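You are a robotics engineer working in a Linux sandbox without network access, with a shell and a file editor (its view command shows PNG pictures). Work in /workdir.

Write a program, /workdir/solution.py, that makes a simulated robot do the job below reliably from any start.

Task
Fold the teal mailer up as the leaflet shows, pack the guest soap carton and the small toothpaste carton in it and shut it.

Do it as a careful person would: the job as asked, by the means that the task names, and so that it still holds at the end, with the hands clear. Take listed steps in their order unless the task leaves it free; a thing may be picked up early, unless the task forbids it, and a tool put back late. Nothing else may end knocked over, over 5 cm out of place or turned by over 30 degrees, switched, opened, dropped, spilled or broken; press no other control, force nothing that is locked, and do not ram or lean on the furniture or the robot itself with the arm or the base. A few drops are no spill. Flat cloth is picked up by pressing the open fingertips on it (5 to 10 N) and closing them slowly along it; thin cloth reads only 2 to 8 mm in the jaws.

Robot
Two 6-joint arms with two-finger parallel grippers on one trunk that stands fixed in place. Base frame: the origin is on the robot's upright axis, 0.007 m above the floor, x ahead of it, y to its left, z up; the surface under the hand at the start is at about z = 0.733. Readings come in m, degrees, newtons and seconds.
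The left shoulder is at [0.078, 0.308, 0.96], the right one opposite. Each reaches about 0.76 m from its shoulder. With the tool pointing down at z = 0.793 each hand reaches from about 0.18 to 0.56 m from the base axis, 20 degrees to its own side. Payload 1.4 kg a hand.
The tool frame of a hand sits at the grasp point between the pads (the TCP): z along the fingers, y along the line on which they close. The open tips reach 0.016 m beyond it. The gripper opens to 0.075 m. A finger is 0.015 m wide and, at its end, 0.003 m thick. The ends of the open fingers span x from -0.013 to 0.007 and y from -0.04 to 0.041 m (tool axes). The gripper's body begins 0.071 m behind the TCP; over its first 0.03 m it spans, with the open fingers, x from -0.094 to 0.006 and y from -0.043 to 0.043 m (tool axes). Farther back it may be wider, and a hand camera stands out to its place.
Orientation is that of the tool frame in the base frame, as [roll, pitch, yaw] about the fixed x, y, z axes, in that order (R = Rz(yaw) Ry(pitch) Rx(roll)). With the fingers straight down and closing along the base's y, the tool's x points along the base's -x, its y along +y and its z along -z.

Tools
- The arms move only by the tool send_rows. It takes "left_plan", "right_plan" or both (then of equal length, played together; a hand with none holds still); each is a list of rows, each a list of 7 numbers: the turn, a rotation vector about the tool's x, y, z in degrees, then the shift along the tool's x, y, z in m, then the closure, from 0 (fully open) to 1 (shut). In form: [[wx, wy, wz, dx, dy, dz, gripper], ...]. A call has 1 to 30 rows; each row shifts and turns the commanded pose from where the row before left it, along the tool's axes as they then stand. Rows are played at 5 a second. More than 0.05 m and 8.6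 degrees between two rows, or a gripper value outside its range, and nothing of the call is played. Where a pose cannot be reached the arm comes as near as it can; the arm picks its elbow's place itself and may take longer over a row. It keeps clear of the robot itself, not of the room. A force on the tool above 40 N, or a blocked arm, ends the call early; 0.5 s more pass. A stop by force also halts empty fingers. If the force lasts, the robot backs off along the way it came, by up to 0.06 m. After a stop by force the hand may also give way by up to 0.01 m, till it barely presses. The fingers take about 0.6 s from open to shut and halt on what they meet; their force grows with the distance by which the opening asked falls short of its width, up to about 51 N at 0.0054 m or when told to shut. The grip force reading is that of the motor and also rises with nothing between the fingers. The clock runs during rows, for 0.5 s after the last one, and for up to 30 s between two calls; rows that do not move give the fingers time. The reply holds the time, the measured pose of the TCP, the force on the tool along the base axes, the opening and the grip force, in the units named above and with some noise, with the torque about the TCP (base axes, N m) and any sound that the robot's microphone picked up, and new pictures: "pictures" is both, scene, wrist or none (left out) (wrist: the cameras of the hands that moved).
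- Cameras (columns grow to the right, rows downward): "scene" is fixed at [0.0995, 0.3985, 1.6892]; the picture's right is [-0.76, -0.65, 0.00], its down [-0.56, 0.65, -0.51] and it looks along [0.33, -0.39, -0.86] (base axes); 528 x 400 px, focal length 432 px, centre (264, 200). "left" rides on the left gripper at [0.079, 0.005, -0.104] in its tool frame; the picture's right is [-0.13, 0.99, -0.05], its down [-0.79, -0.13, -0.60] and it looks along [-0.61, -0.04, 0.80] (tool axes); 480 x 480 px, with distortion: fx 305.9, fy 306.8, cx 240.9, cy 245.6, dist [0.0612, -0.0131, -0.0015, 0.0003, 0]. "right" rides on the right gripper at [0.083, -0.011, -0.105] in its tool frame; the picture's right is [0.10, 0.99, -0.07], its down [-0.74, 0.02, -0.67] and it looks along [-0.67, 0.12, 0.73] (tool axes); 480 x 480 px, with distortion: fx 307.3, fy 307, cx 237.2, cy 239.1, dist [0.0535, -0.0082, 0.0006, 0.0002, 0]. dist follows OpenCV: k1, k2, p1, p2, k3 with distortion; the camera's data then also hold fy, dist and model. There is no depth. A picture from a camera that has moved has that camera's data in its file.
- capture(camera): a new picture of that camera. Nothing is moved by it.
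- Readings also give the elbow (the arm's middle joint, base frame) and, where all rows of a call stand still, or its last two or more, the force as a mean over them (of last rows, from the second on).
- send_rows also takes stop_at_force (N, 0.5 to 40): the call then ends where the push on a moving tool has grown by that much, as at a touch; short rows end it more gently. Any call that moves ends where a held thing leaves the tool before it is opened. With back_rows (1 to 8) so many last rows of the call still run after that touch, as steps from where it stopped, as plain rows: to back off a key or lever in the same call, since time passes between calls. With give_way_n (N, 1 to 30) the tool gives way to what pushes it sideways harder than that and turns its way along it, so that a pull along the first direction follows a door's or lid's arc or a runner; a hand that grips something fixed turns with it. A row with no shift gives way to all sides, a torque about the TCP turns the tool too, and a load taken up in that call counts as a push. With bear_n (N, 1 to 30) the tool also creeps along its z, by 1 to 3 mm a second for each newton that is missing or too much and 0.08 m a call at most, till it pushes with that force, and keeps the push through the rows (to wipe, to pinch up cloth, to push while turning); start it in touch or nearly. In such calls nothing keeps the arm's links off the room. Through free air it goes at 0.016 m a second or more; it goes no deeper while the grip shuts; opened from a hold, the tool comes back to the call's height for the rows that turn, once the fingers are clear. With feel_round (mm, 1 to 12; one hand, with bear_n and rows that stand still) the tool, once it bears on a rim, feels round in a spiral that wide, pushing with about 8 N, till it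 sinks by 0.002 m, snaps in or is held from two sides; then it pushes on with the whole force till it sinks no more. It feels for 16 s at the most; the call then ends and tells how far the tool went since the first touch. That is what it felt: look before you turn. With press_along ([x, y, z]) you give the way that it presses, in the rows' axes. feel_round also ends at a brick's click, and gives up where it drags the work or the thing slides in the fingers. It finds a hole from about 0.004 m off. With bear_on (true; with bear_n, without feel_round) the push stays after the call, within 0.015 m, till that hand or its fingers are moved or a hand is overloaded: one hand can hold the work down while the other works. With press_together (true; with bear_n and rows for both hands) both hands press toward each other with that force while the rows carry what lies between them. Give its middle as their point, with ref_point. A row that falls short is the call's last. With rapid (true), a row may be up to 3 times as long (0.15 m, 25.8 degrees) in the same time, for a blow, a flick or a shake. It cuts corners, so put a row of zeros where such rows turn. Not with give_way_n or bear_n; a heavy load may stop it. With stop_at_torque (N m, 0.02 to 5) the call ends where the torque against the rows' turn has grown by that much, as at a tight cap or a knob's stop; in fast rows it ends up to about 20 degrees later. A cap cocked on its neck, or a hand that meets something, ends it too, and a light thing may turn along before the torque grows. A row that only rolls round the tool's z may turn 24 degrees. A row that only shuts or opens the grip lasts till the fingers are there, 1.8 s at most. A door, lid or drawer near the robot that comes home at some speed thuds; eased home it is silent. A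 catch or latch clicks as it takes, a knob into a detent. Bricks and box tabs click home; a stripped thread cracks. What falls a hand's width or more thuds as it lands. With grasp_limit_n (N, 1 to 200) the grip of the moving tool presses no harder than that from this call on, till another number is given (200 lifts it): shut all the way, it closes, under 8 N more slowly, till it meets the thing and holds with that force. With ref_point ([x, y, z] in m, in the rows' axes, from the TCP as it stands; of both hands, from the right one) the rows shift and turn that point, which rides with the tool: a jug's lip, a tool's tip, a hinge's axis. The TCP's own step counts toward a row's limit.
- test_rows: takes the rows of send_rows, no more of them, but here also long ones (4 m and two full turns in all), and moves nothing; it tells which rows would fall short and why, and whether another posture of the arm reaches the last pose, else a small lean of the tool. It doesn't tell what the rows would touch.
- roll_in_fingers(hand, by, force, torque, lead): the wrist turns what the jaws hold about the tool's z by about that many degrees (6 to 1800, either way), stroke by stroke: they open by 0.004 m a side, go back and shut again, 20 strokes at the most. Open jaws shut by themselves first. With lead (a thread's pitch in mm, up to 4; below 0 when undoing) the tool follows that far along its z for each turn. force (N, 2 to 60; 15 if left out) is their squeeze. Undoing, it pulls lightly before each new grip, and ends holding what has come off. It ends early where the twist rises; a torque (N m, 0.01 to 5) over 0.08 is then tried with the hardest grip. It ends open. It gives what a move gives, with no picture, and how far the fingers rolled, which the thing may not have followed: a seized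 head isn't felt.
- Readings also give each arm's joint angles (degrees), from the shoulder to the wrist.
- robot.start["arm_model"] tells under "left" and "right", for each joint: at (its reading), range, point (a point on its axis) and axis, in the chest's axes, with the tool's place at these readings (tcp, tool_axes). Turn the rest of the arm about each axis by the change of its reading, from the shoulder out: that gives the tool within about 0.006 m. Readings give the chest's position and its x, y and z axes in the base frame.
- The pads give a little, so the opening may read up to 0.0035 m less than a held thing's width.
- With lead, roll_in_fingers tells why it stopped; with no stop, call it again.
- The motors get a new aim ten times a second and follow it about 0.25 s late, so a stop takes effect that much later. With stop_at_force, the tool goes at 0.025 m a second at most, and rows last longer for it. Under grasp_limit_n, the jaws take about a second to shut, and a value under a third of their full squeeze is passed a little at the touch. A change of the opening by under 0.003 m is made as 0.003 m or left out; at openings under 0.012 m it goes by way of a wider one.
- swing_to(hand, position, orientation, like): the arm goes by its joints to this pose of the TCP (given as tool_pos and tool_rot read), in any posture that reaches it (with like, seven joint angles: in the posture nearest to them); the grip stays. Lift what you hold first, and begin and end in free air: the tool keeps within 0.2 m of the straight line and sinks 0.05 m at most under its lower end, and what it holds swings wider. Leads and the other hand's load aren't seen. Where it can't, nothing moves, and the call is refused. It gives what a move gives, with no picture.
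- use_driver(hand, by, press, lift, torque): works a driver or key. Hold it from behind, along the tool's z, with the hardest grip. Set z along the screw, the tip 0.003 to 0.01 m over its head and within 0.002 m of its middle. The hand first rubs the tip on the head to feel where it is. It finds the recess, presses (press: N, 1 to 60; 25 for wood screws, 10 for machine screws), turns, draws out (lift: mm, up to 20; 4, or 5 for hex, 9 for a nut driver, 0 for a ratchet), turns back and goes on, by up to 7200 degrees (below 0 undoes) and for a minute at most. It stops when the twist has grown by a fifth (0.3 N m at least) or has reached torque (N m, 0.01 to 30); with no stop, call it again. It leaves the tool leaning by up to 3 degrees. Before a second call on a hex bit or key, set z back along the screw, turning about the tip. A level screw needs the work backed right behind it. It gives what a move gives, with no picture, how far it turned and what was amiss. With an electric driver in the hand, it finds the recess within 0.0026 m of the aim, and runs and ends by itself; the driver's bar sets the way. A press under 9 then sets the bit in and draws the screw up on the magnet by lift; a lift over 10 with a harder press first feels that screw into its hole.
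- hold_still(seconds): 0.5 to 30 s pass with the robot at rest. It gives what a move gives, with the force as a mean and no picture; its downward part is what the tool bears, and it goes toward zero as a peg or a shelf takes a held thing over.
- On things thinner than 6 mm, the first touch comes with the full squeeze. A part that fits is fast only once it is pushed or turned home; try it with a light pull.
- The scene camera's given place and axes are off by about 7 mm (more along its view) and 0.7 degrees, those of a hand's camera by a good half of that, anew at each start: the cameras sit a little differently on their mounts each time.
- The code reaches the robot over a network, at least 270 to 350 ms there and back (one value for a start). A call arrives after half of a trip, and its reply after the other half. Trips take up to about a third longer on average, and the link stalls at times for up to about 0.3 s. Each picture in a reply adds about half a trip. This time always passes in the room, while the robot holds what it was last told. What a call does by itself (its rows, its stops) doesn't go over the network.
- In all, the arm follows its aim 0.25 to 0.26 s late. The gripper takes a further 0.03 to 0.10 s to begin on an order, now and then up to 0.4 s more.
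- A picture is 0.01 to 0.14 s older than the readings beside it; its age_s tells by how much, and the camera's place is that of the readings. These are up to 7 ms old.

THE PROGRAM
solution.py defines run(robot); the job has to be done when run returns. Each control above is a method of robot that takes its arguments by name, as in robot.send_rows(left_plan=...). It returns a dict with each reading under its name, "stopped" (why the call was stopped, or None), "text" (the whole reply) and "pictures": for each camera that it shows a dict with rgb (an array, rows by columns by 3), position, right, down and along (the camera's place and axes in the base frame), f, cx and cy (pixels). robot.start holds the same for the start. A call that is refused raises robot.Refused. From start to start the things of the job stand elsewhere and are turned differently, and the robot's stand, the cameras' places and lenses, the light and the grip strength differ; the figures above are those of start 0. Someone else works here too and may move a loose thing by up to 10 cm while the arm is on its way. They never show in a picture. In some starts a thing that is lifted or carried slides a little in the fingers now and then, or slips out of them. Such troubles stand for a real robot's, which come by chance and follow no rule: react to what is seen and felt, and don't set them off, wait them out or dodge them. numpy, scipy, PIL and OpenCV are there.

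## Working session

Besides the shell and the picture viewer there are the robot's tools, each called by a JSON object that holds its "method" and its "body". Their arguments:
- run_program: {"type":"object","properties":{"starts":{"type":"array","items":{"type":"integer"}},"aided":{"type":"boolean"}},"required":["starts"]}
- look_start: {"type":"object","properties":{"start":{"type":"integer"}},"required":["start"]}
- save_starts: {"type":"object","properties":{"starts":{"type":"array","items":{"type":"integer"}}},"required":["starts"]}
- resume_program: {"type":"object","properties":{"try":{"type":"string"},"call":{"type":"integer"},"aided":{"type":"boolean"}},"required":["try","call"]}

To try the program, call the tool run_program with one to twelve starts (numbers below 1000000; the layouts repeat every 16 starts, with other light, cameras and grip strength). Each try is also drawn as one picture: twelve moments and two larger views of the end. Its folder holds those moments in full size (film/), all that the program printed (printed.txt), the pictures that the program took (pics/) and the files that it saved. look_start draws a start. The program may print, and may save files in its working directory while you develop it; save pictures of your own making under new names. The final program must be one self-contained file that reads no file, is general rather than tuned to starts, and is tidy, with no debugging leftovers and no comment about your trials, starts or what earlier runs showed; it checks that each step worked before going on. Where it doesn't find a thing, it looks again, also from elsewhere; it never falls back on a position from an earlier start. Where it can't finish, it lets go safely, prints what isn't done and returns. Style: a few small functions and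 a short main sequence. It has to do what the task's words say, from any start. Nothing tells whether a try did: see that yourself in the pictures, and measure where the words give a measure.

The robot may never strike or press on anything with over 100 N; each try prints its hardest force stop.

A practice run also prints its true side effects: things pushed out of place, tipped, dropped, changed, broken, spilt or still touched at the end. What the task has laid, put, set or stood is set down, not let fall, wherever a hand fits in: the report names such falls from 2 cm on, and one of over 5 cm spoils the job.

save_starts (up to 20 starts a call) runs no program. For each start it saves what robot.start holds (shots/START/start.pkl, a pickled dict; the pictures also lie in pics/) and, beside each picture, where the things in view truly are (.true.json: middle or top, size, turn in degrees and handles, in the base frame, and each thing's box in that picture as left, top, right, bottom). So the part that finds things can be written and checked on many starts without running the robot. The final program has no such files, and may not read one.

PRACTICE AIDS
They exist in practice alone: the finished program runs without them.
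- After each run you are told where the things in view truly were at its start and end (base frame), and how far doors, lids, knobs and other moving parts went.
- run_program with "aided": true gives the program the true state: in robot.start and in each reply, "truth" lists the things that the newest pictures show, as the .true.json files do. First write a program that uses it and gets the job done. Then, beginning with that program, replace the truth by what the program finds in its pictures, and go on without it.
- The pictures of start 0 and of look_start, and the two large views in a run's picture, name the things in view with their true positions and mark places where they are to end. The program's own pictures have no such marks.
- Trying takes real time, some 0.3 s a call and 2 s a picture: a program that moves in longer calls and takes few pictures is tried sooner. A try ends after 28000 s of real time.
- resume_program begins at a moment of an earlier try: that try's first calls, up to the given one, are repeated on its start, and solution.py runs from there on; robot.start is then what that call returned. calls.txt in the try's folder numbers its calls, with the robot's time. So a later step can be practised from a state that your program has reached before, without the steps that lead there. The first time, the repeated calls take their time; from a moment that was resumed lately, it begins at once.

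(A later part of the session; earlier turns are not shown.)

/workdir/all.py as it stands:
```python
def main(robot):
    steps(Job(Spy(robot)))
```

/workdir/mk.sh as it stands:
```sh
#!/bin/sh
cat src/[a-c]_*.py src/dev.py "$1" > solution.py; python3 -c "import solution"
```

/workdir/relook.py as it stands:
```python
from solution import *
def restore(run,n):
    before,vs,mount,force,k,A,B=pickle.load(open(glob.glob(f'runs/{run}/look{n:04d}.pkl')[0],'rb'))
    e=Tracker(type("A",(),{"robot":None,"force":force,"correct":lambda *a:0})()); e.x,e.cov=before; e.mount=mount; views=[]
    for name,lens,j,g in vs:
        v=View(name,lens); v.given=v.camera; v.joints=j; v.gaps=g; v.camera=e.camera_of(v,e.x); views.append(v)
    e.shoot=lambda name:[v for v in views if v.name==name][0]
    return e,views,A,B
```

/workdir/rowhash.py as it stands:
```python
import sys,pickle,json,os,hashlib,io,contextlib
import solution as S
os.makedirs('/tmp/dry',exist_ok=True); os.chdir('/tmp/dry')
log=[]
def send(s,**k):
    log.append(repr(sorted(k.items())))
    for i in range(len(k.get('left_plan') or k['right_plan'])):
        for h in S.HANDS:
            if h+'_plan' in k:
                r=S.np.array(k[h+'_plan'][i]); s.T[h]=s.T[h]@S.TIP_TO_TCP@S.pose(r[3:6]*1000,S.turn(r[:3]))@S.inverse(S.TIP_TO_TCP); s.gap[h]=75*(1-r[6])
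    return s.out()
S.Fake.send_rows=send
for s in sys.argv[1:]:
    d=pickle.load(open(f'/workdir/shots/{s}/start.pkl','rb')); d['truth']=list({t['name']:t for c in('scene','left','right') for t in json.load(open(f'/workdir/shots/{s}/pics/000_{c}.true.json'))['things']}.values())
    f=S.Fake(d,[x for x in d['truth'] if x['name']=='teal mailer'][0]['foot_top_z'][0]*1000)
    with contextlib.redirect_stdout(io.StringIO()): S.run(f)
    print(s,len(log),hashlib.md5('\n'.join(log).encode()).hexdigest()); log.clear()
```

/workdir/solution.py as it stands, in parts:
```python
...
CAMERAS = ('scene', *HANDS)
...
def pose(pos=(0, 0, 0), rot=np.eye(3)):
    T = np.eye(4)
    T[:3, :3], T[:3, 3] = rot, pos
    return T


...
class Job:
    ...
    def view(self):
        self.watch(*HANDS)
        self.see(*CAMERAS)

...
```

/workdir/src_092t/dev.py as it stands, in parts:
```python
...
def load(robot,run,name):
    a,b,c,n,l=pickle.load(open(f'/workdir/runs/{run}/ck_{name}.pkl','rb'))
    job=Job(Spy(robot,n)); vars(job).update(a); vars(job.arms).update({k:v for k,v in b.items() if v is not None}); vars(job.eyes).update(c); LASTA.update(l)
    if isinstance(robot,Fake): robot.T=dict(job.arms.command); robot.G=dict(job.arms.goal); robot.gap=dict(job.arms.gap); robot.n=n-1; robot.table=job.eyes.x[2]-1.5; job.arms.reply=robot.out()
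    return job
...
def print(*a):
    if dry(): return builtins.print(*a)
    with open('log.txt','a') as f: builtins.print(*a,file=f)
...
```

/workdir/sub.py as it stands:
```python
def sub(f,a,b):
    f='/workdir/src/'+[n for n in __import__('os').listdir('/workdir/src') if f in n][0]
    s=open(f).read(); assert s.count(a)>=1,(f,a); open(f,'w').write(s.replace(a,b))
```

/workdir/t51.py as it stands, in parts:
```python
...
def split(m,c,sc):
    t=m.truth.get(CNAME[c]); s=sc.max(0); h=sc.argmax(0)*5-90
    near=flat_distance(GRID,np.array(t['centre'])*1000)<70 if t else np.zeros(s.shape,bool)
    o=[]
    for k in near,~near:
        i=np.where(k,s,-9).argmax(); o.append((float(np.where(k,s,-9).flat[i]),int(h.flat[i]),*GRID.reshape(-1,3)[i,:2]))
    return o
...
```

```bash
cd /workdir; df -h . | tail -1; cat t25.py; ls shots | wc -l
```

```text
/dev/vda        252G   12G   70G  15% /
from relook import *
import sys
for d in sorted(glob.glob('runs/07[34]_*')):
    L=open(d+'/trace.txt').read().split('\n') if os.path.exists(d+'/trace.txt') else []
    wall=None
    for i,l in enumerate(L):
        m=re.match(r'(\d+) fold_ear ([lr])-?(\d+),(-?\d+),(\d+)',l)
        if not m: continue
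        if int(m[5])<50: wall='back' if int(m[4])>0 else 'front'; continue
        n=int(m[1])+4
        if not os.path.exists(f'{d}/look{n:04d}.pkl'): continue
        e,vs,A,B=restore(d[5:],n); name=f"{wall} ear{'+' if m[2]=='r' else '-'}"
        e.x,e.cov=e.fit(vs); k=5+NAMES.index(name); est=e.x[k]; o=[]
        for a in range(0,112,2):
            x=e.x.copy(); x[k]=a; o.append(e.support(vs,x,name))
        o=np.array(o); sc=o[:,0]-.3*o[:,1]
        builtins.print(d[5:],n,name,'true',round(A.get(wall[0]+'ear'+m[2].upper(),-99)),'est',round(est),'%d/%d'%e.support(vs,e.x,name),'| low',2*sc[:30].argmax(),o[sc[:30].argmax()],'high',60+2*sc[30:].argmax(),o[30+sc[30:].argmax()])
56
```

{"method": "save_starts", "body": {"starts": [220,221,222,223,224,225,226,227,228,229,230,231,232,233,234,235,236,237,238,239]}}

```text
shots/220: start.pkl, pics/000_scene.true.json, pics/000_right.true.json, pics/000_left.true.json
shots/221: start.pkl, pics/000_scene.true.json, pics/000_right.true.json, pics/000_left.true.json
shots/222: start.pkl, pics/000_scene.true.json, pics/000_right.true.json, pics/000_left.true.json
shots/223: start.pkl, pics/000_scene.true.json, pics/000_right.true.json, pics/000_left.true.json
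shots/224: start.pkl, pics/000_scene.true.json, pics/000_right.true.json, pics/000_left.true.json
shots/225: start.pkl, pics/000_scene.true.json, pics/000_right.true.json, pics/000_left.true.json
shots/226: start.pkl, pics/000_scene.true.json, pics/000_right.true.json, pics/000_left.true.json
shots/227: start.pkl, pics/000_scene.true.json, pics/000_right.true.json, pics/000_left.true.json
shots/228: start.pkl, pics/000_scene.true.json, pics/000_right.true.json, pics/000_left.true.json
shots/229: start.pkl, pics/000_scene.true.json, pics/000_right.true.json, pics/000_left.true.json
shots/230: start.pkl, pics/000_scene.true.json, pics/000_right.true.json, pics/000_left.true.json
shots/231: start.pkl, pics/000_scene.true.json, pics/000_right.true.json, pics/000_left.true.json
shots/232: start.pkl, pics/000_scene.true.json, pics/000_right.true.json, pics/000_left.true.json
shots/233: start.pkl, pics/000_scene.true.json, pics/000_right.true.json, pics/000_left.true.json
shots/234: start.pkl, pics/000_scene.true.json, pics/000_right.true.json, pics/000_left.true.json
shots/235: start.pkl, pics/000_scene.true.json, pics/000_right.true.json, pics/000_left.true.json
shots/236: start.pkl, pics/000_scene.true.json, pics/000_right.true.json, pics/000_left.true.json
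shots/237: start.pkl, pics/000_scene.true.json, pics/000_right.true.json, pics/000_left.true.json
shots/238: start.pkl, pics/000_scene.true.json, pics/000_right.true.json, pics/000_left.true.json
shots/239: start.pkl, pics/000_scene.true.json, pics/000_right.true.json, pics/000_left.true.json
```

{"method": "save_starts", "body": {"starts": [240,241,242,243,244,245,246,247,248,249,250,251,252,253,254,255,256,257,258,259]}}

```text
shots/240: start.pkl, pics/000_scene.true.json, pics/000_right.true.json, pics/000_left.true.json
shots/241: start.pkl, pics/000_scene.true.json, pics/000_right.true.json, pics/000_left.true.json
shots/242: start.pkl, pics/000_scene.true.json, pics/000_right.true.json, pics/000_left.true.json
shots/243: start.pkl, pics/000_scene.true.json, pics/000_right.true.json, pics/000_left.true.json
shots/244: start.pkl, pics/000_scene.true.json, pics/000_right.true.json, pics/000_left.true.json
shots/245: start.pkl, pics/000_scene.true.json, pics/000_right.true.json, pics/000_left.true.json
shots/246: start.pkl, pics/000_scene.true.json, pics/000_right.true.json, pics/000_left.true.json
shots/247: start.pkl, pics/000_scene.true.json, pics/000_right.true.json, pics/000_left.true.json
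shots/248: start.pkl, pics/000_scene.true.json, pics/000_right.true.json, pics/000_left.true.json
shots/249: start.pkl, pics/000_scene.true.json, pics/000_right.true.json, pics/000_left.true.json
shots/250: start.pkl, pics/000_scene.true.json, pics/000_right.true.json, pics/000_left.true.json
shots/251: start.pkl, pics/000_scene.true.json, pics/000_right.true.json, pics/000_left.true.json
shots/252: start.pkl, pics/000_scene.true.json, pics/000_right.true.json, pics/000_left.true.json
shots/253: start.pkl, pics/000_scene.true.json, pics/000_right.true.json, pics/000_left.true.json
shots/254: start.pkl, pics/000_scene.true.json, pics/000_right.true.json, pics/000_left.true.json
shots/255: start.pkl, pics/000_scene.true.json, pics/000_right.true.json, pics/000_left.true.json
shots/256: start.pkl, pics/000_scene.true.json, pics/000_right.true.json, pics/000_left.true.json
shots/257: start.pkl, pics/000_scene.true.json, pics/000_right.true.json, pics/000_left.true.json
shots/258: start.pkl, pics/000_scene.true.json, pics/000_right.true.json, pics/000_left.true.json
shots/259: start.pkl, pics/000_scene.true.json, pics/000_right.true.json, pics/000_left.true.json
```

{"method": "save_starts", "body": {"starts": [260,261,262,263,264,265,266,267,268,269,270,271,272,273,274,275,276,277,278,279]}}

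```text
shots/260: start.pkl, pics/000_scene.true.json, pics/000_right.true.json, pics/000_left.true.json
shots/261: start.pkl, pics/000_scene.true.json, pics/000_right.true.json, pics/000_left.true.json
shots/262: start.pkl, pics/000_scene.true.json, pics/000_right.true.json, pics/000_left.true.json
shots/263: start.pkl, pics/000_scene.true.json, pics/000_right.true.json, pics/000_left.true.json
shots/264: start.pkl, pics/000_scene.true.json, pics/000_right.true.json, pics/000_left.true.json
shots/265: start.pkl, pics/000_scene.true.json, pics/000_right.true.json, pics/000_left.true.json
shots/266: start.pkl, pics/000_scene.true.json, pics/000_right.true.json, pics/000_left.true.json
shots/267: start.pkl, pics/000_scene.true.json, pics/000_right.true.json, pics/000_left.true.json
shots/268: start.pkl, pics/000_scene.true.json, pics/000_right.true.json, pics/000_left.true.json
shots/269: start.pkl, pics/000_scene.true.json, pics/000_right.true.json, pics/000_left.true.json
shots/270: start.pkl, pics/000_scene.true.json, pics/000_right.true.json, pics/000_left.true.json
shots/271: start.pkl, pics/000_scene.true.json, pics/000_right.true.json, pics/000_left.true.json
shots/272: start.pkl, pics/000_scene.true.json, pics/000_right.true.json, pics/000_left.true.json
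shots/273: start.pkl, pics/000_scene.true.json, pics/000_right.true.json, pics/000_left.true.json
shots/274: start.pkl, pics/000_scene.true.json, pics/000_right.true.json, pics/000_left.true.json
shots/275: start.pkl, pics/000_scene.true.json, pics/000_right.true.json, pics/000_left.true.json
shots/276: start.pkl, pics/000_scene.true.json, pics/000_right.true.json, pics/000_left.true.json
shots/277: start.pkl, pics/000_scene.true.json, pics/000_right.true.json, pics/000_left.true.json
shots/278: start.pkl, pics/000_scene.true.json, pics/000_right.true.json, pics/000_left.true.json
shots/279: start.pkl, pics/000_scene.true.json, pics/000_right.true.json, pics/000_left.true.json
```

{"method": "save_starts", "body": {"starts": [280,281,282,283,284,285,286,287,288,289,290,291,292,293,294,295,296,297,298,299]}}

```text
shots/280: start.pkl, pics/000_scene.true.json, pics/000_right.true.json, pics/000_left.true.json
shots/281: start.pkl, pics/000_scene.true.json, pics/000_right.true.json, pics/000_left.true.json
shots/282: start.pkl, pics/000_scene.true.json, pics/000_right.true.json, pics/000_left.true.json
shots/283: start.pkl, pics/000_scene.true.json, pics/000_right.true.json, pics/000_left.true.json
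shots/284: start.pkl, pics/000_scene.true.json, pics/000_right.true.json, pics/000_left.true.json
shots/285: start.pkl, pics/000_scene.true.json, pics/000_right.true.json, pics/000_left.true.json
shots/286: start.pkl, pics/000_scene.true.json, pics/000_right.true.json, pics/000_left.true.json
shots/287: start.pkl, pics/000_scene.true.json, pics/000_right.true.json, pics/000_left.true.json
shots/288: start.pkl, pics/000_scene.true.json, pics/000_right.true.json, pics/000_left.true.json
shots/289: start.pkl, pics/000_scene.true.json, pics/000_right.true.json, pics/000_left.true.json
shots/290: start.pkl, pics/000_scene.true.json, pics/000_right.true.json, pics/000_left.true.json
shots/291: start.pkl, pics/000_scene.true.json, pics/000_right.true.json, pics/000_left.true.json
shots/292: start.pkl, pics/000_scene.true.json, pics/000_right.true.json, pics/000_left.true.json
shots/293: start.pkl, pics/000_scene.true.json, pics/000_right.true.json, pics/000_left.true.json
shots/294: start.pkl, pics/000_scene.true.json, pics/000_right.true.json, pics/000_left.true.json
shots/295: start.pkl, pics/000_scene.true.json, pics/000_right.true.json, pics/000_left.true.json
shots/296: start.pkl, pics/000_scene.true.json, pics/000_right.true.json, pics/000_left.true.json
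shots/297: start.pkl, pics/000_scene.true.json, pics/000_right.true.json, pics/000_left.true.json
shots/298: start.pkl, pics/000_scene.true.json, pics/000_right.true.json, pics/000_left.true.json
shots/299: start.pkl, pics/000_scene.true.json, pics/000_right.true.json, pics/000_left.true.json
```

{"method": "save_starts", "body": {"starts": [300,301,302,303,304,305,306,307,308,309,310,311,312,313,314,315,316,317,318,1004]}}

```text
shots/300: start.pkl, pics/000_scene.true.json, pics/000_right.true.json, pics/000_left.true.json
shots/301: start.pkl, pics/000_scene.true.json, pics/000_right.true.json, pics/000_left.true.json
shots/302: start.pkl, pics/000_scene.true.json, pics/000_right.true.json, pics/000_left.true.json
shots/303: start.pkl, pics/000_scene.true.json, pics/000_right.true.json, pics/000_left.true.json
shots/304: start.pkl, pics/000_scene.true.json, pics/000_right.true.json, pics/000_left.true.json
shots/305: start.pkl, pics/000_scene.true.json, pics/000_right.true.json, pics/000_left.true.json
shots/306: start.pkl, pics/000_scene.true.json, pics/000_right.true.json, pics/000_left.true.json
shots/307: start.pkl, pics/000_scene.true.json, pics/000_right.true.json, pics/000_left.true.json
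shots/308: start.pkl, pics/000_scene.true.json, pics/000_right.true.json, pics/000_left.true.json
shots/309: start.pkl, pics/000_scene.true.json, pics/000_right.true.json, pics/000_left.true.json
shots/310: start.pkl, pics/000_scene.true.json, pics/000_right.true.json, pics/000_left.true.json
shots/311: start.pkl, pics/000_scene.true.json, pics/000_right.true.json, pics/000_left.true.json
shots/312: start.pkl, pics/000_scene.true.json, pics/000_right.true.json, pics/000_left.true.json
shots/313: start.pkl, pics/000_scene.true.json, pics/000_right.true.json, pics/000_left.true.json
shots/314: start.pkl, pics/000_scene.true.json, pics/000_right.true.json, pics/000_left.true.json
shots/315: start.pkl, pics/000_scene.true.json, pics/000_right.true.json, pics/000_left.true.json
shots/316: start.pkl, pics/000_scene.true.json, pics/000_right.true.json, pics/000_left.true.json
shots/317: start.pkl, pics/000_scene.true.json, pics/000_right.true.json, pics/000_left.true.json
shots/318: start.pkl, pics/000_scene.true.json, pics/000_right.true.json, pics/000_left.true.json
shots/1004: start.pkl, pics/000_scene.true.json, pics/000_right.true.json, pics/000_left.true.json
```

```bash
cd /workdir; cat relook.py; cat > cast2.py <<'EOF'
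import cv2,numpy as np,glob,pickle,os
np.set_printoptions(precision=2,suppress=True,linewidth=200)
K=[];V=[]
for d in sorted(os.listdir('shots'),key=int):
    P=pickle.load(open(f'shots/{d}/start.pkl','rb'))['pictures']
    for c in 'scene','left','right':
        im=np.float32(P[c]['rgb']); sm=cv2.GaussianBlur(im,(0,0),2); r,g,b=cv2.split(sm)
        k=(r>np.percentile(r,65))&(r<=np.percentile(r,90))
        noise=1.48*np.median(abs((im-sm)[...,1][k])); cn=1.48*np.median(abs(((im-sm)[...,1]-(im-sm)[...,0])[k]))
        G=lambda x:np.hypot(*np.gradient(x)); a,bb=G(im[...,1]),G(g); m=bb>np.percentile(bb,98)
        K.append(d+c[0]); V.append([np.median(r[k]/g[k]),np.median(b[k]/g[k]),np.median(g[k]),np.percentile(g,3),(im.max(2)>252).mean(),noise,cn,np.percentile(a[m]/bb[m],90)])
V=np.array(V);K=np.array(K)
for i,n in enumerate('r/g b/g level black clipped noise chroma sharp'.split()):
    o=V[:,i].argsort(); print(n.ljust(8),np.percentile(V[:,i],[5,50,95]),'low',*[f'{K[j]}:{V[j,i]:.2f}' for j in o[:6]],'| high',*[f'{K[j]}:{V[j,i]:.2f}' for j in o[::-1][:6]])
EOF
python3 cast2.py
```

```text
from solution import *
def restore(run,n):
    before,vs,mount,force,k,A,B=pickle.load(open(glob.glob(f'runs/{run}/look{n:04d}.pkl')[0],'rb'))
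    e=Tracker(type("A",(),{"robot":None,"force":force,"correct":lambda *a:0})()); e.x,e.cov=before; e.mount=mount; views=[]
    for name,lens,j,g in vs:
        v=View(name,lens); v.given=v.camera; v.joints=j; v.gaps=g; v.camera=e.camera_of(v,e.x); views.append(v)
    e.shoot=lambda name:[v for v in views if v.name==name][0]
    return e,views,A,B
r/g      [0.98 1.08 1.18] low 1004l:0.72 305s:0.91 316s:0.93 312r:0.94 294l:0.94 310s:0.94 | high 230l:1.47 239s:1.31 269s:1.25 282r:1.24 221s:1.23 231l:1.23
b/g      [0.82 0.92 1.02] low 242r:0.67 230l:0.72 3s:0.73 210l:0.73 210r:0.73 259l:0.76 | high 1004l:1.24 304l:1.08 16s:1.06 290s:1.06 7r:1.05 311r:1.05
level    [127.05 169.56 215.65] low 216l:87.05 287r:94.72 276l:107.56 19r:113.38 220r:115.53 3l:117.07 | high 308l:254.40 6s:253.73 225r:253.49 26s:241.56 6l:238.53 275l:235.24
black    [ 4.43  9.75 19.35] low 216l:1.67 313r:2.61 31r:2.73 258l:3.03 303r:3.03 216r:3.18 | high 264s:33.26 225r:31.86 1l:28.76 54s:28.75 202s:28.66 257l:26.81
clipped  [0.   0.   0.11] low 310r:0.00 318r:0.00 318l:0.00 317l:0.00 316r:0.00 312l:0.00 | high 225r:0.33 308l:0.33 6s:0.31 275l:0.24 293l:0.23 265l:0.22
noise    [0.87 1.59 2.77] low 316l:0.71 201l:0.74 260r:0.74 308l:0.76 209l:0.76 27r:0.76 | high 242s:3.33 12s:3.18 244l:3.16 317l:3.13 244s:3.12 257s:3.12
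chroma   [0.62 0.91 1.53] low 308l:0.38 201l:0.55 285r:0.56 254r:0.56 242r:0.56 268l:0.57 | high 244l:1.91 242s:1.73 251l:1.70 12s:1.68 296l:1.68 225s:1.67
sharp    [2.09 2.95 4.36] low 290l:1.85 219l:1.93 25l:1.94 224l:1.94 274r:1.95 215r:1.95 | high 239s:5.06 4s:4.80 313s:4.72 315s:4.70 241s:4.68 317s:4.63
```

```bash
cd /workdir && python3 - <<'EOF'
import cv2,numpy as np
L=[(230,'left'),(216,'left'),(287,'right'),(308,'left'),(225,'right'),(290,'left'),(244,'left'),(242,'right')]
ims=[cv2.putText(cv2.resize(cv2.imread(f'/workdir/shots/{s}/pics/000_{c}.png'),(320,320)),f'{s}{c[0]}',(5,20),0,.7,(0,0,255),2) for s,c in L]
cv2.imwrite('/workdir/v/a.png',np.vstack([np.hstack(ims[:4]),np.hstack(ims[4:])]))
EOF
```

```text
(no output)
```

View /workdir/v/a.png

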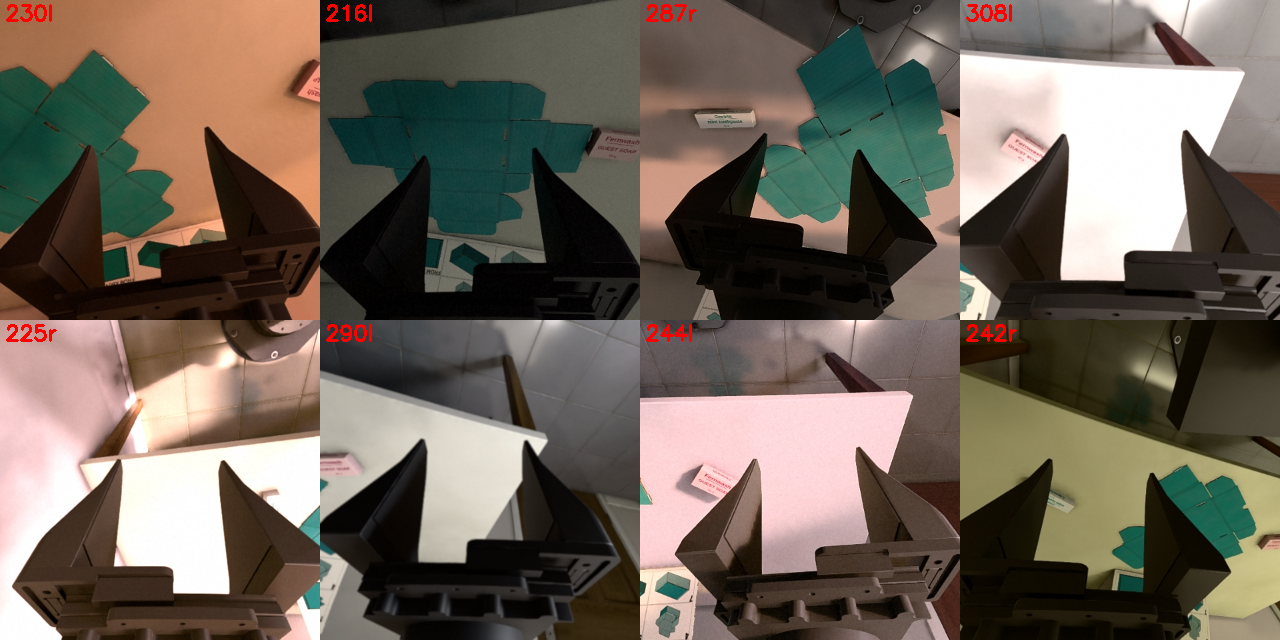

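```bash
cd /workdir
python3 - <<'EOF'
from sub import sub
B='b_vision'
sub(B,'''class View:
    """A picture with its lens and its camera's pose."""

    def __init__(self, name, picture):
''','''def red_gain(picture):
    """The gain on red that undoes a camera's colour cast: it leaves the pale bench slightly warm."""
    red, green, _ = cv2.split(np.float32(picture['rgb']) + 1)
    low, high = np.percentile(red, [65, 90])
    return 1.08 * np.median((green / red)[(red >= low) & (red <= high)])


class View:
    """A picture with its lens and its camera's pose."""

    def __init__(self, name, picture, gain=1):
''')
sub(B,"self.tint = self.green - red\n","self.tint = self.green - gain * red\n")
sub(B,"        self.mount = {}\n","        self.mount, self.gain = {}, {name: red_gain(arms.reply['pictures'][name]) for name in CAMERAS}\n")
sub(B,"['pictures'][name])\n        view.given","['pictures'][name], self.gain[name])\n        view.given")
EOF
./mk.sh all.py; python3 rowhash.py 12; python3 - <<'EOF'
import solution as S,pickle,os,numpy as np
R=[]
for d in sorted(os.listdir('shots'),key=int):
    P=pickle.load(open(f'shots/{d}/start.pkl','rb'))['pictures']
    R.append([int(d)]+[S.red_gain(P[c]) for c in S.CAMERAS]+[P[c]['rgb'].mean() for c in S.CAMERAS])
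R=np.array(R); np.set_printoptions(precision=2)
print(np.percentile(R[:,1:],[0,5,50,95,100],axis=0))
for k in 5,6: o=R[:,k].argsort(); print(R[o[:5]][:,[0,k]].round().tolist(),R[o[-7:]][:,[0,k]].round().tolist())
EOF
```

```text
12 301 62d1cf8965ba1535c14a8ea0ce035d61
[[  0.82   0.74   0.87  87.12  48.39  67.69]
 [  0.92   0.91   0.91  99.57  77.74  76.1 ]
 [  1.     1.01   1.   119.6  105.87  93.69]
 [  1.1    1.1    1.1  143.91 138.14 122.94]
 [  1.19   1.49   1.15 155.89 153.52 152.64]]
[[216.0, 48.0], [276.0, 69.0], [271.0, 72.0], [306.0, 73.0], [258.0, 74.0]] [[315.0, 143.0], [25.0, 145.0], [54.0, 146.0], [275.0, 147.0], [308.0, 149.0], [1.0, 153.0], [209.0, 154.0]]
[[242.0, 68.0], [287.0, 72.0], [207.0, 73.0], [303.0, 74.0], [235.0, 75.0]] [[259.0, 126.0], [25.0, 126.0], [27.0, 126.0], [218.0, 126.0], [275.0, 127.0], [205.0, 128.0], [225.0, 153.0]]
```

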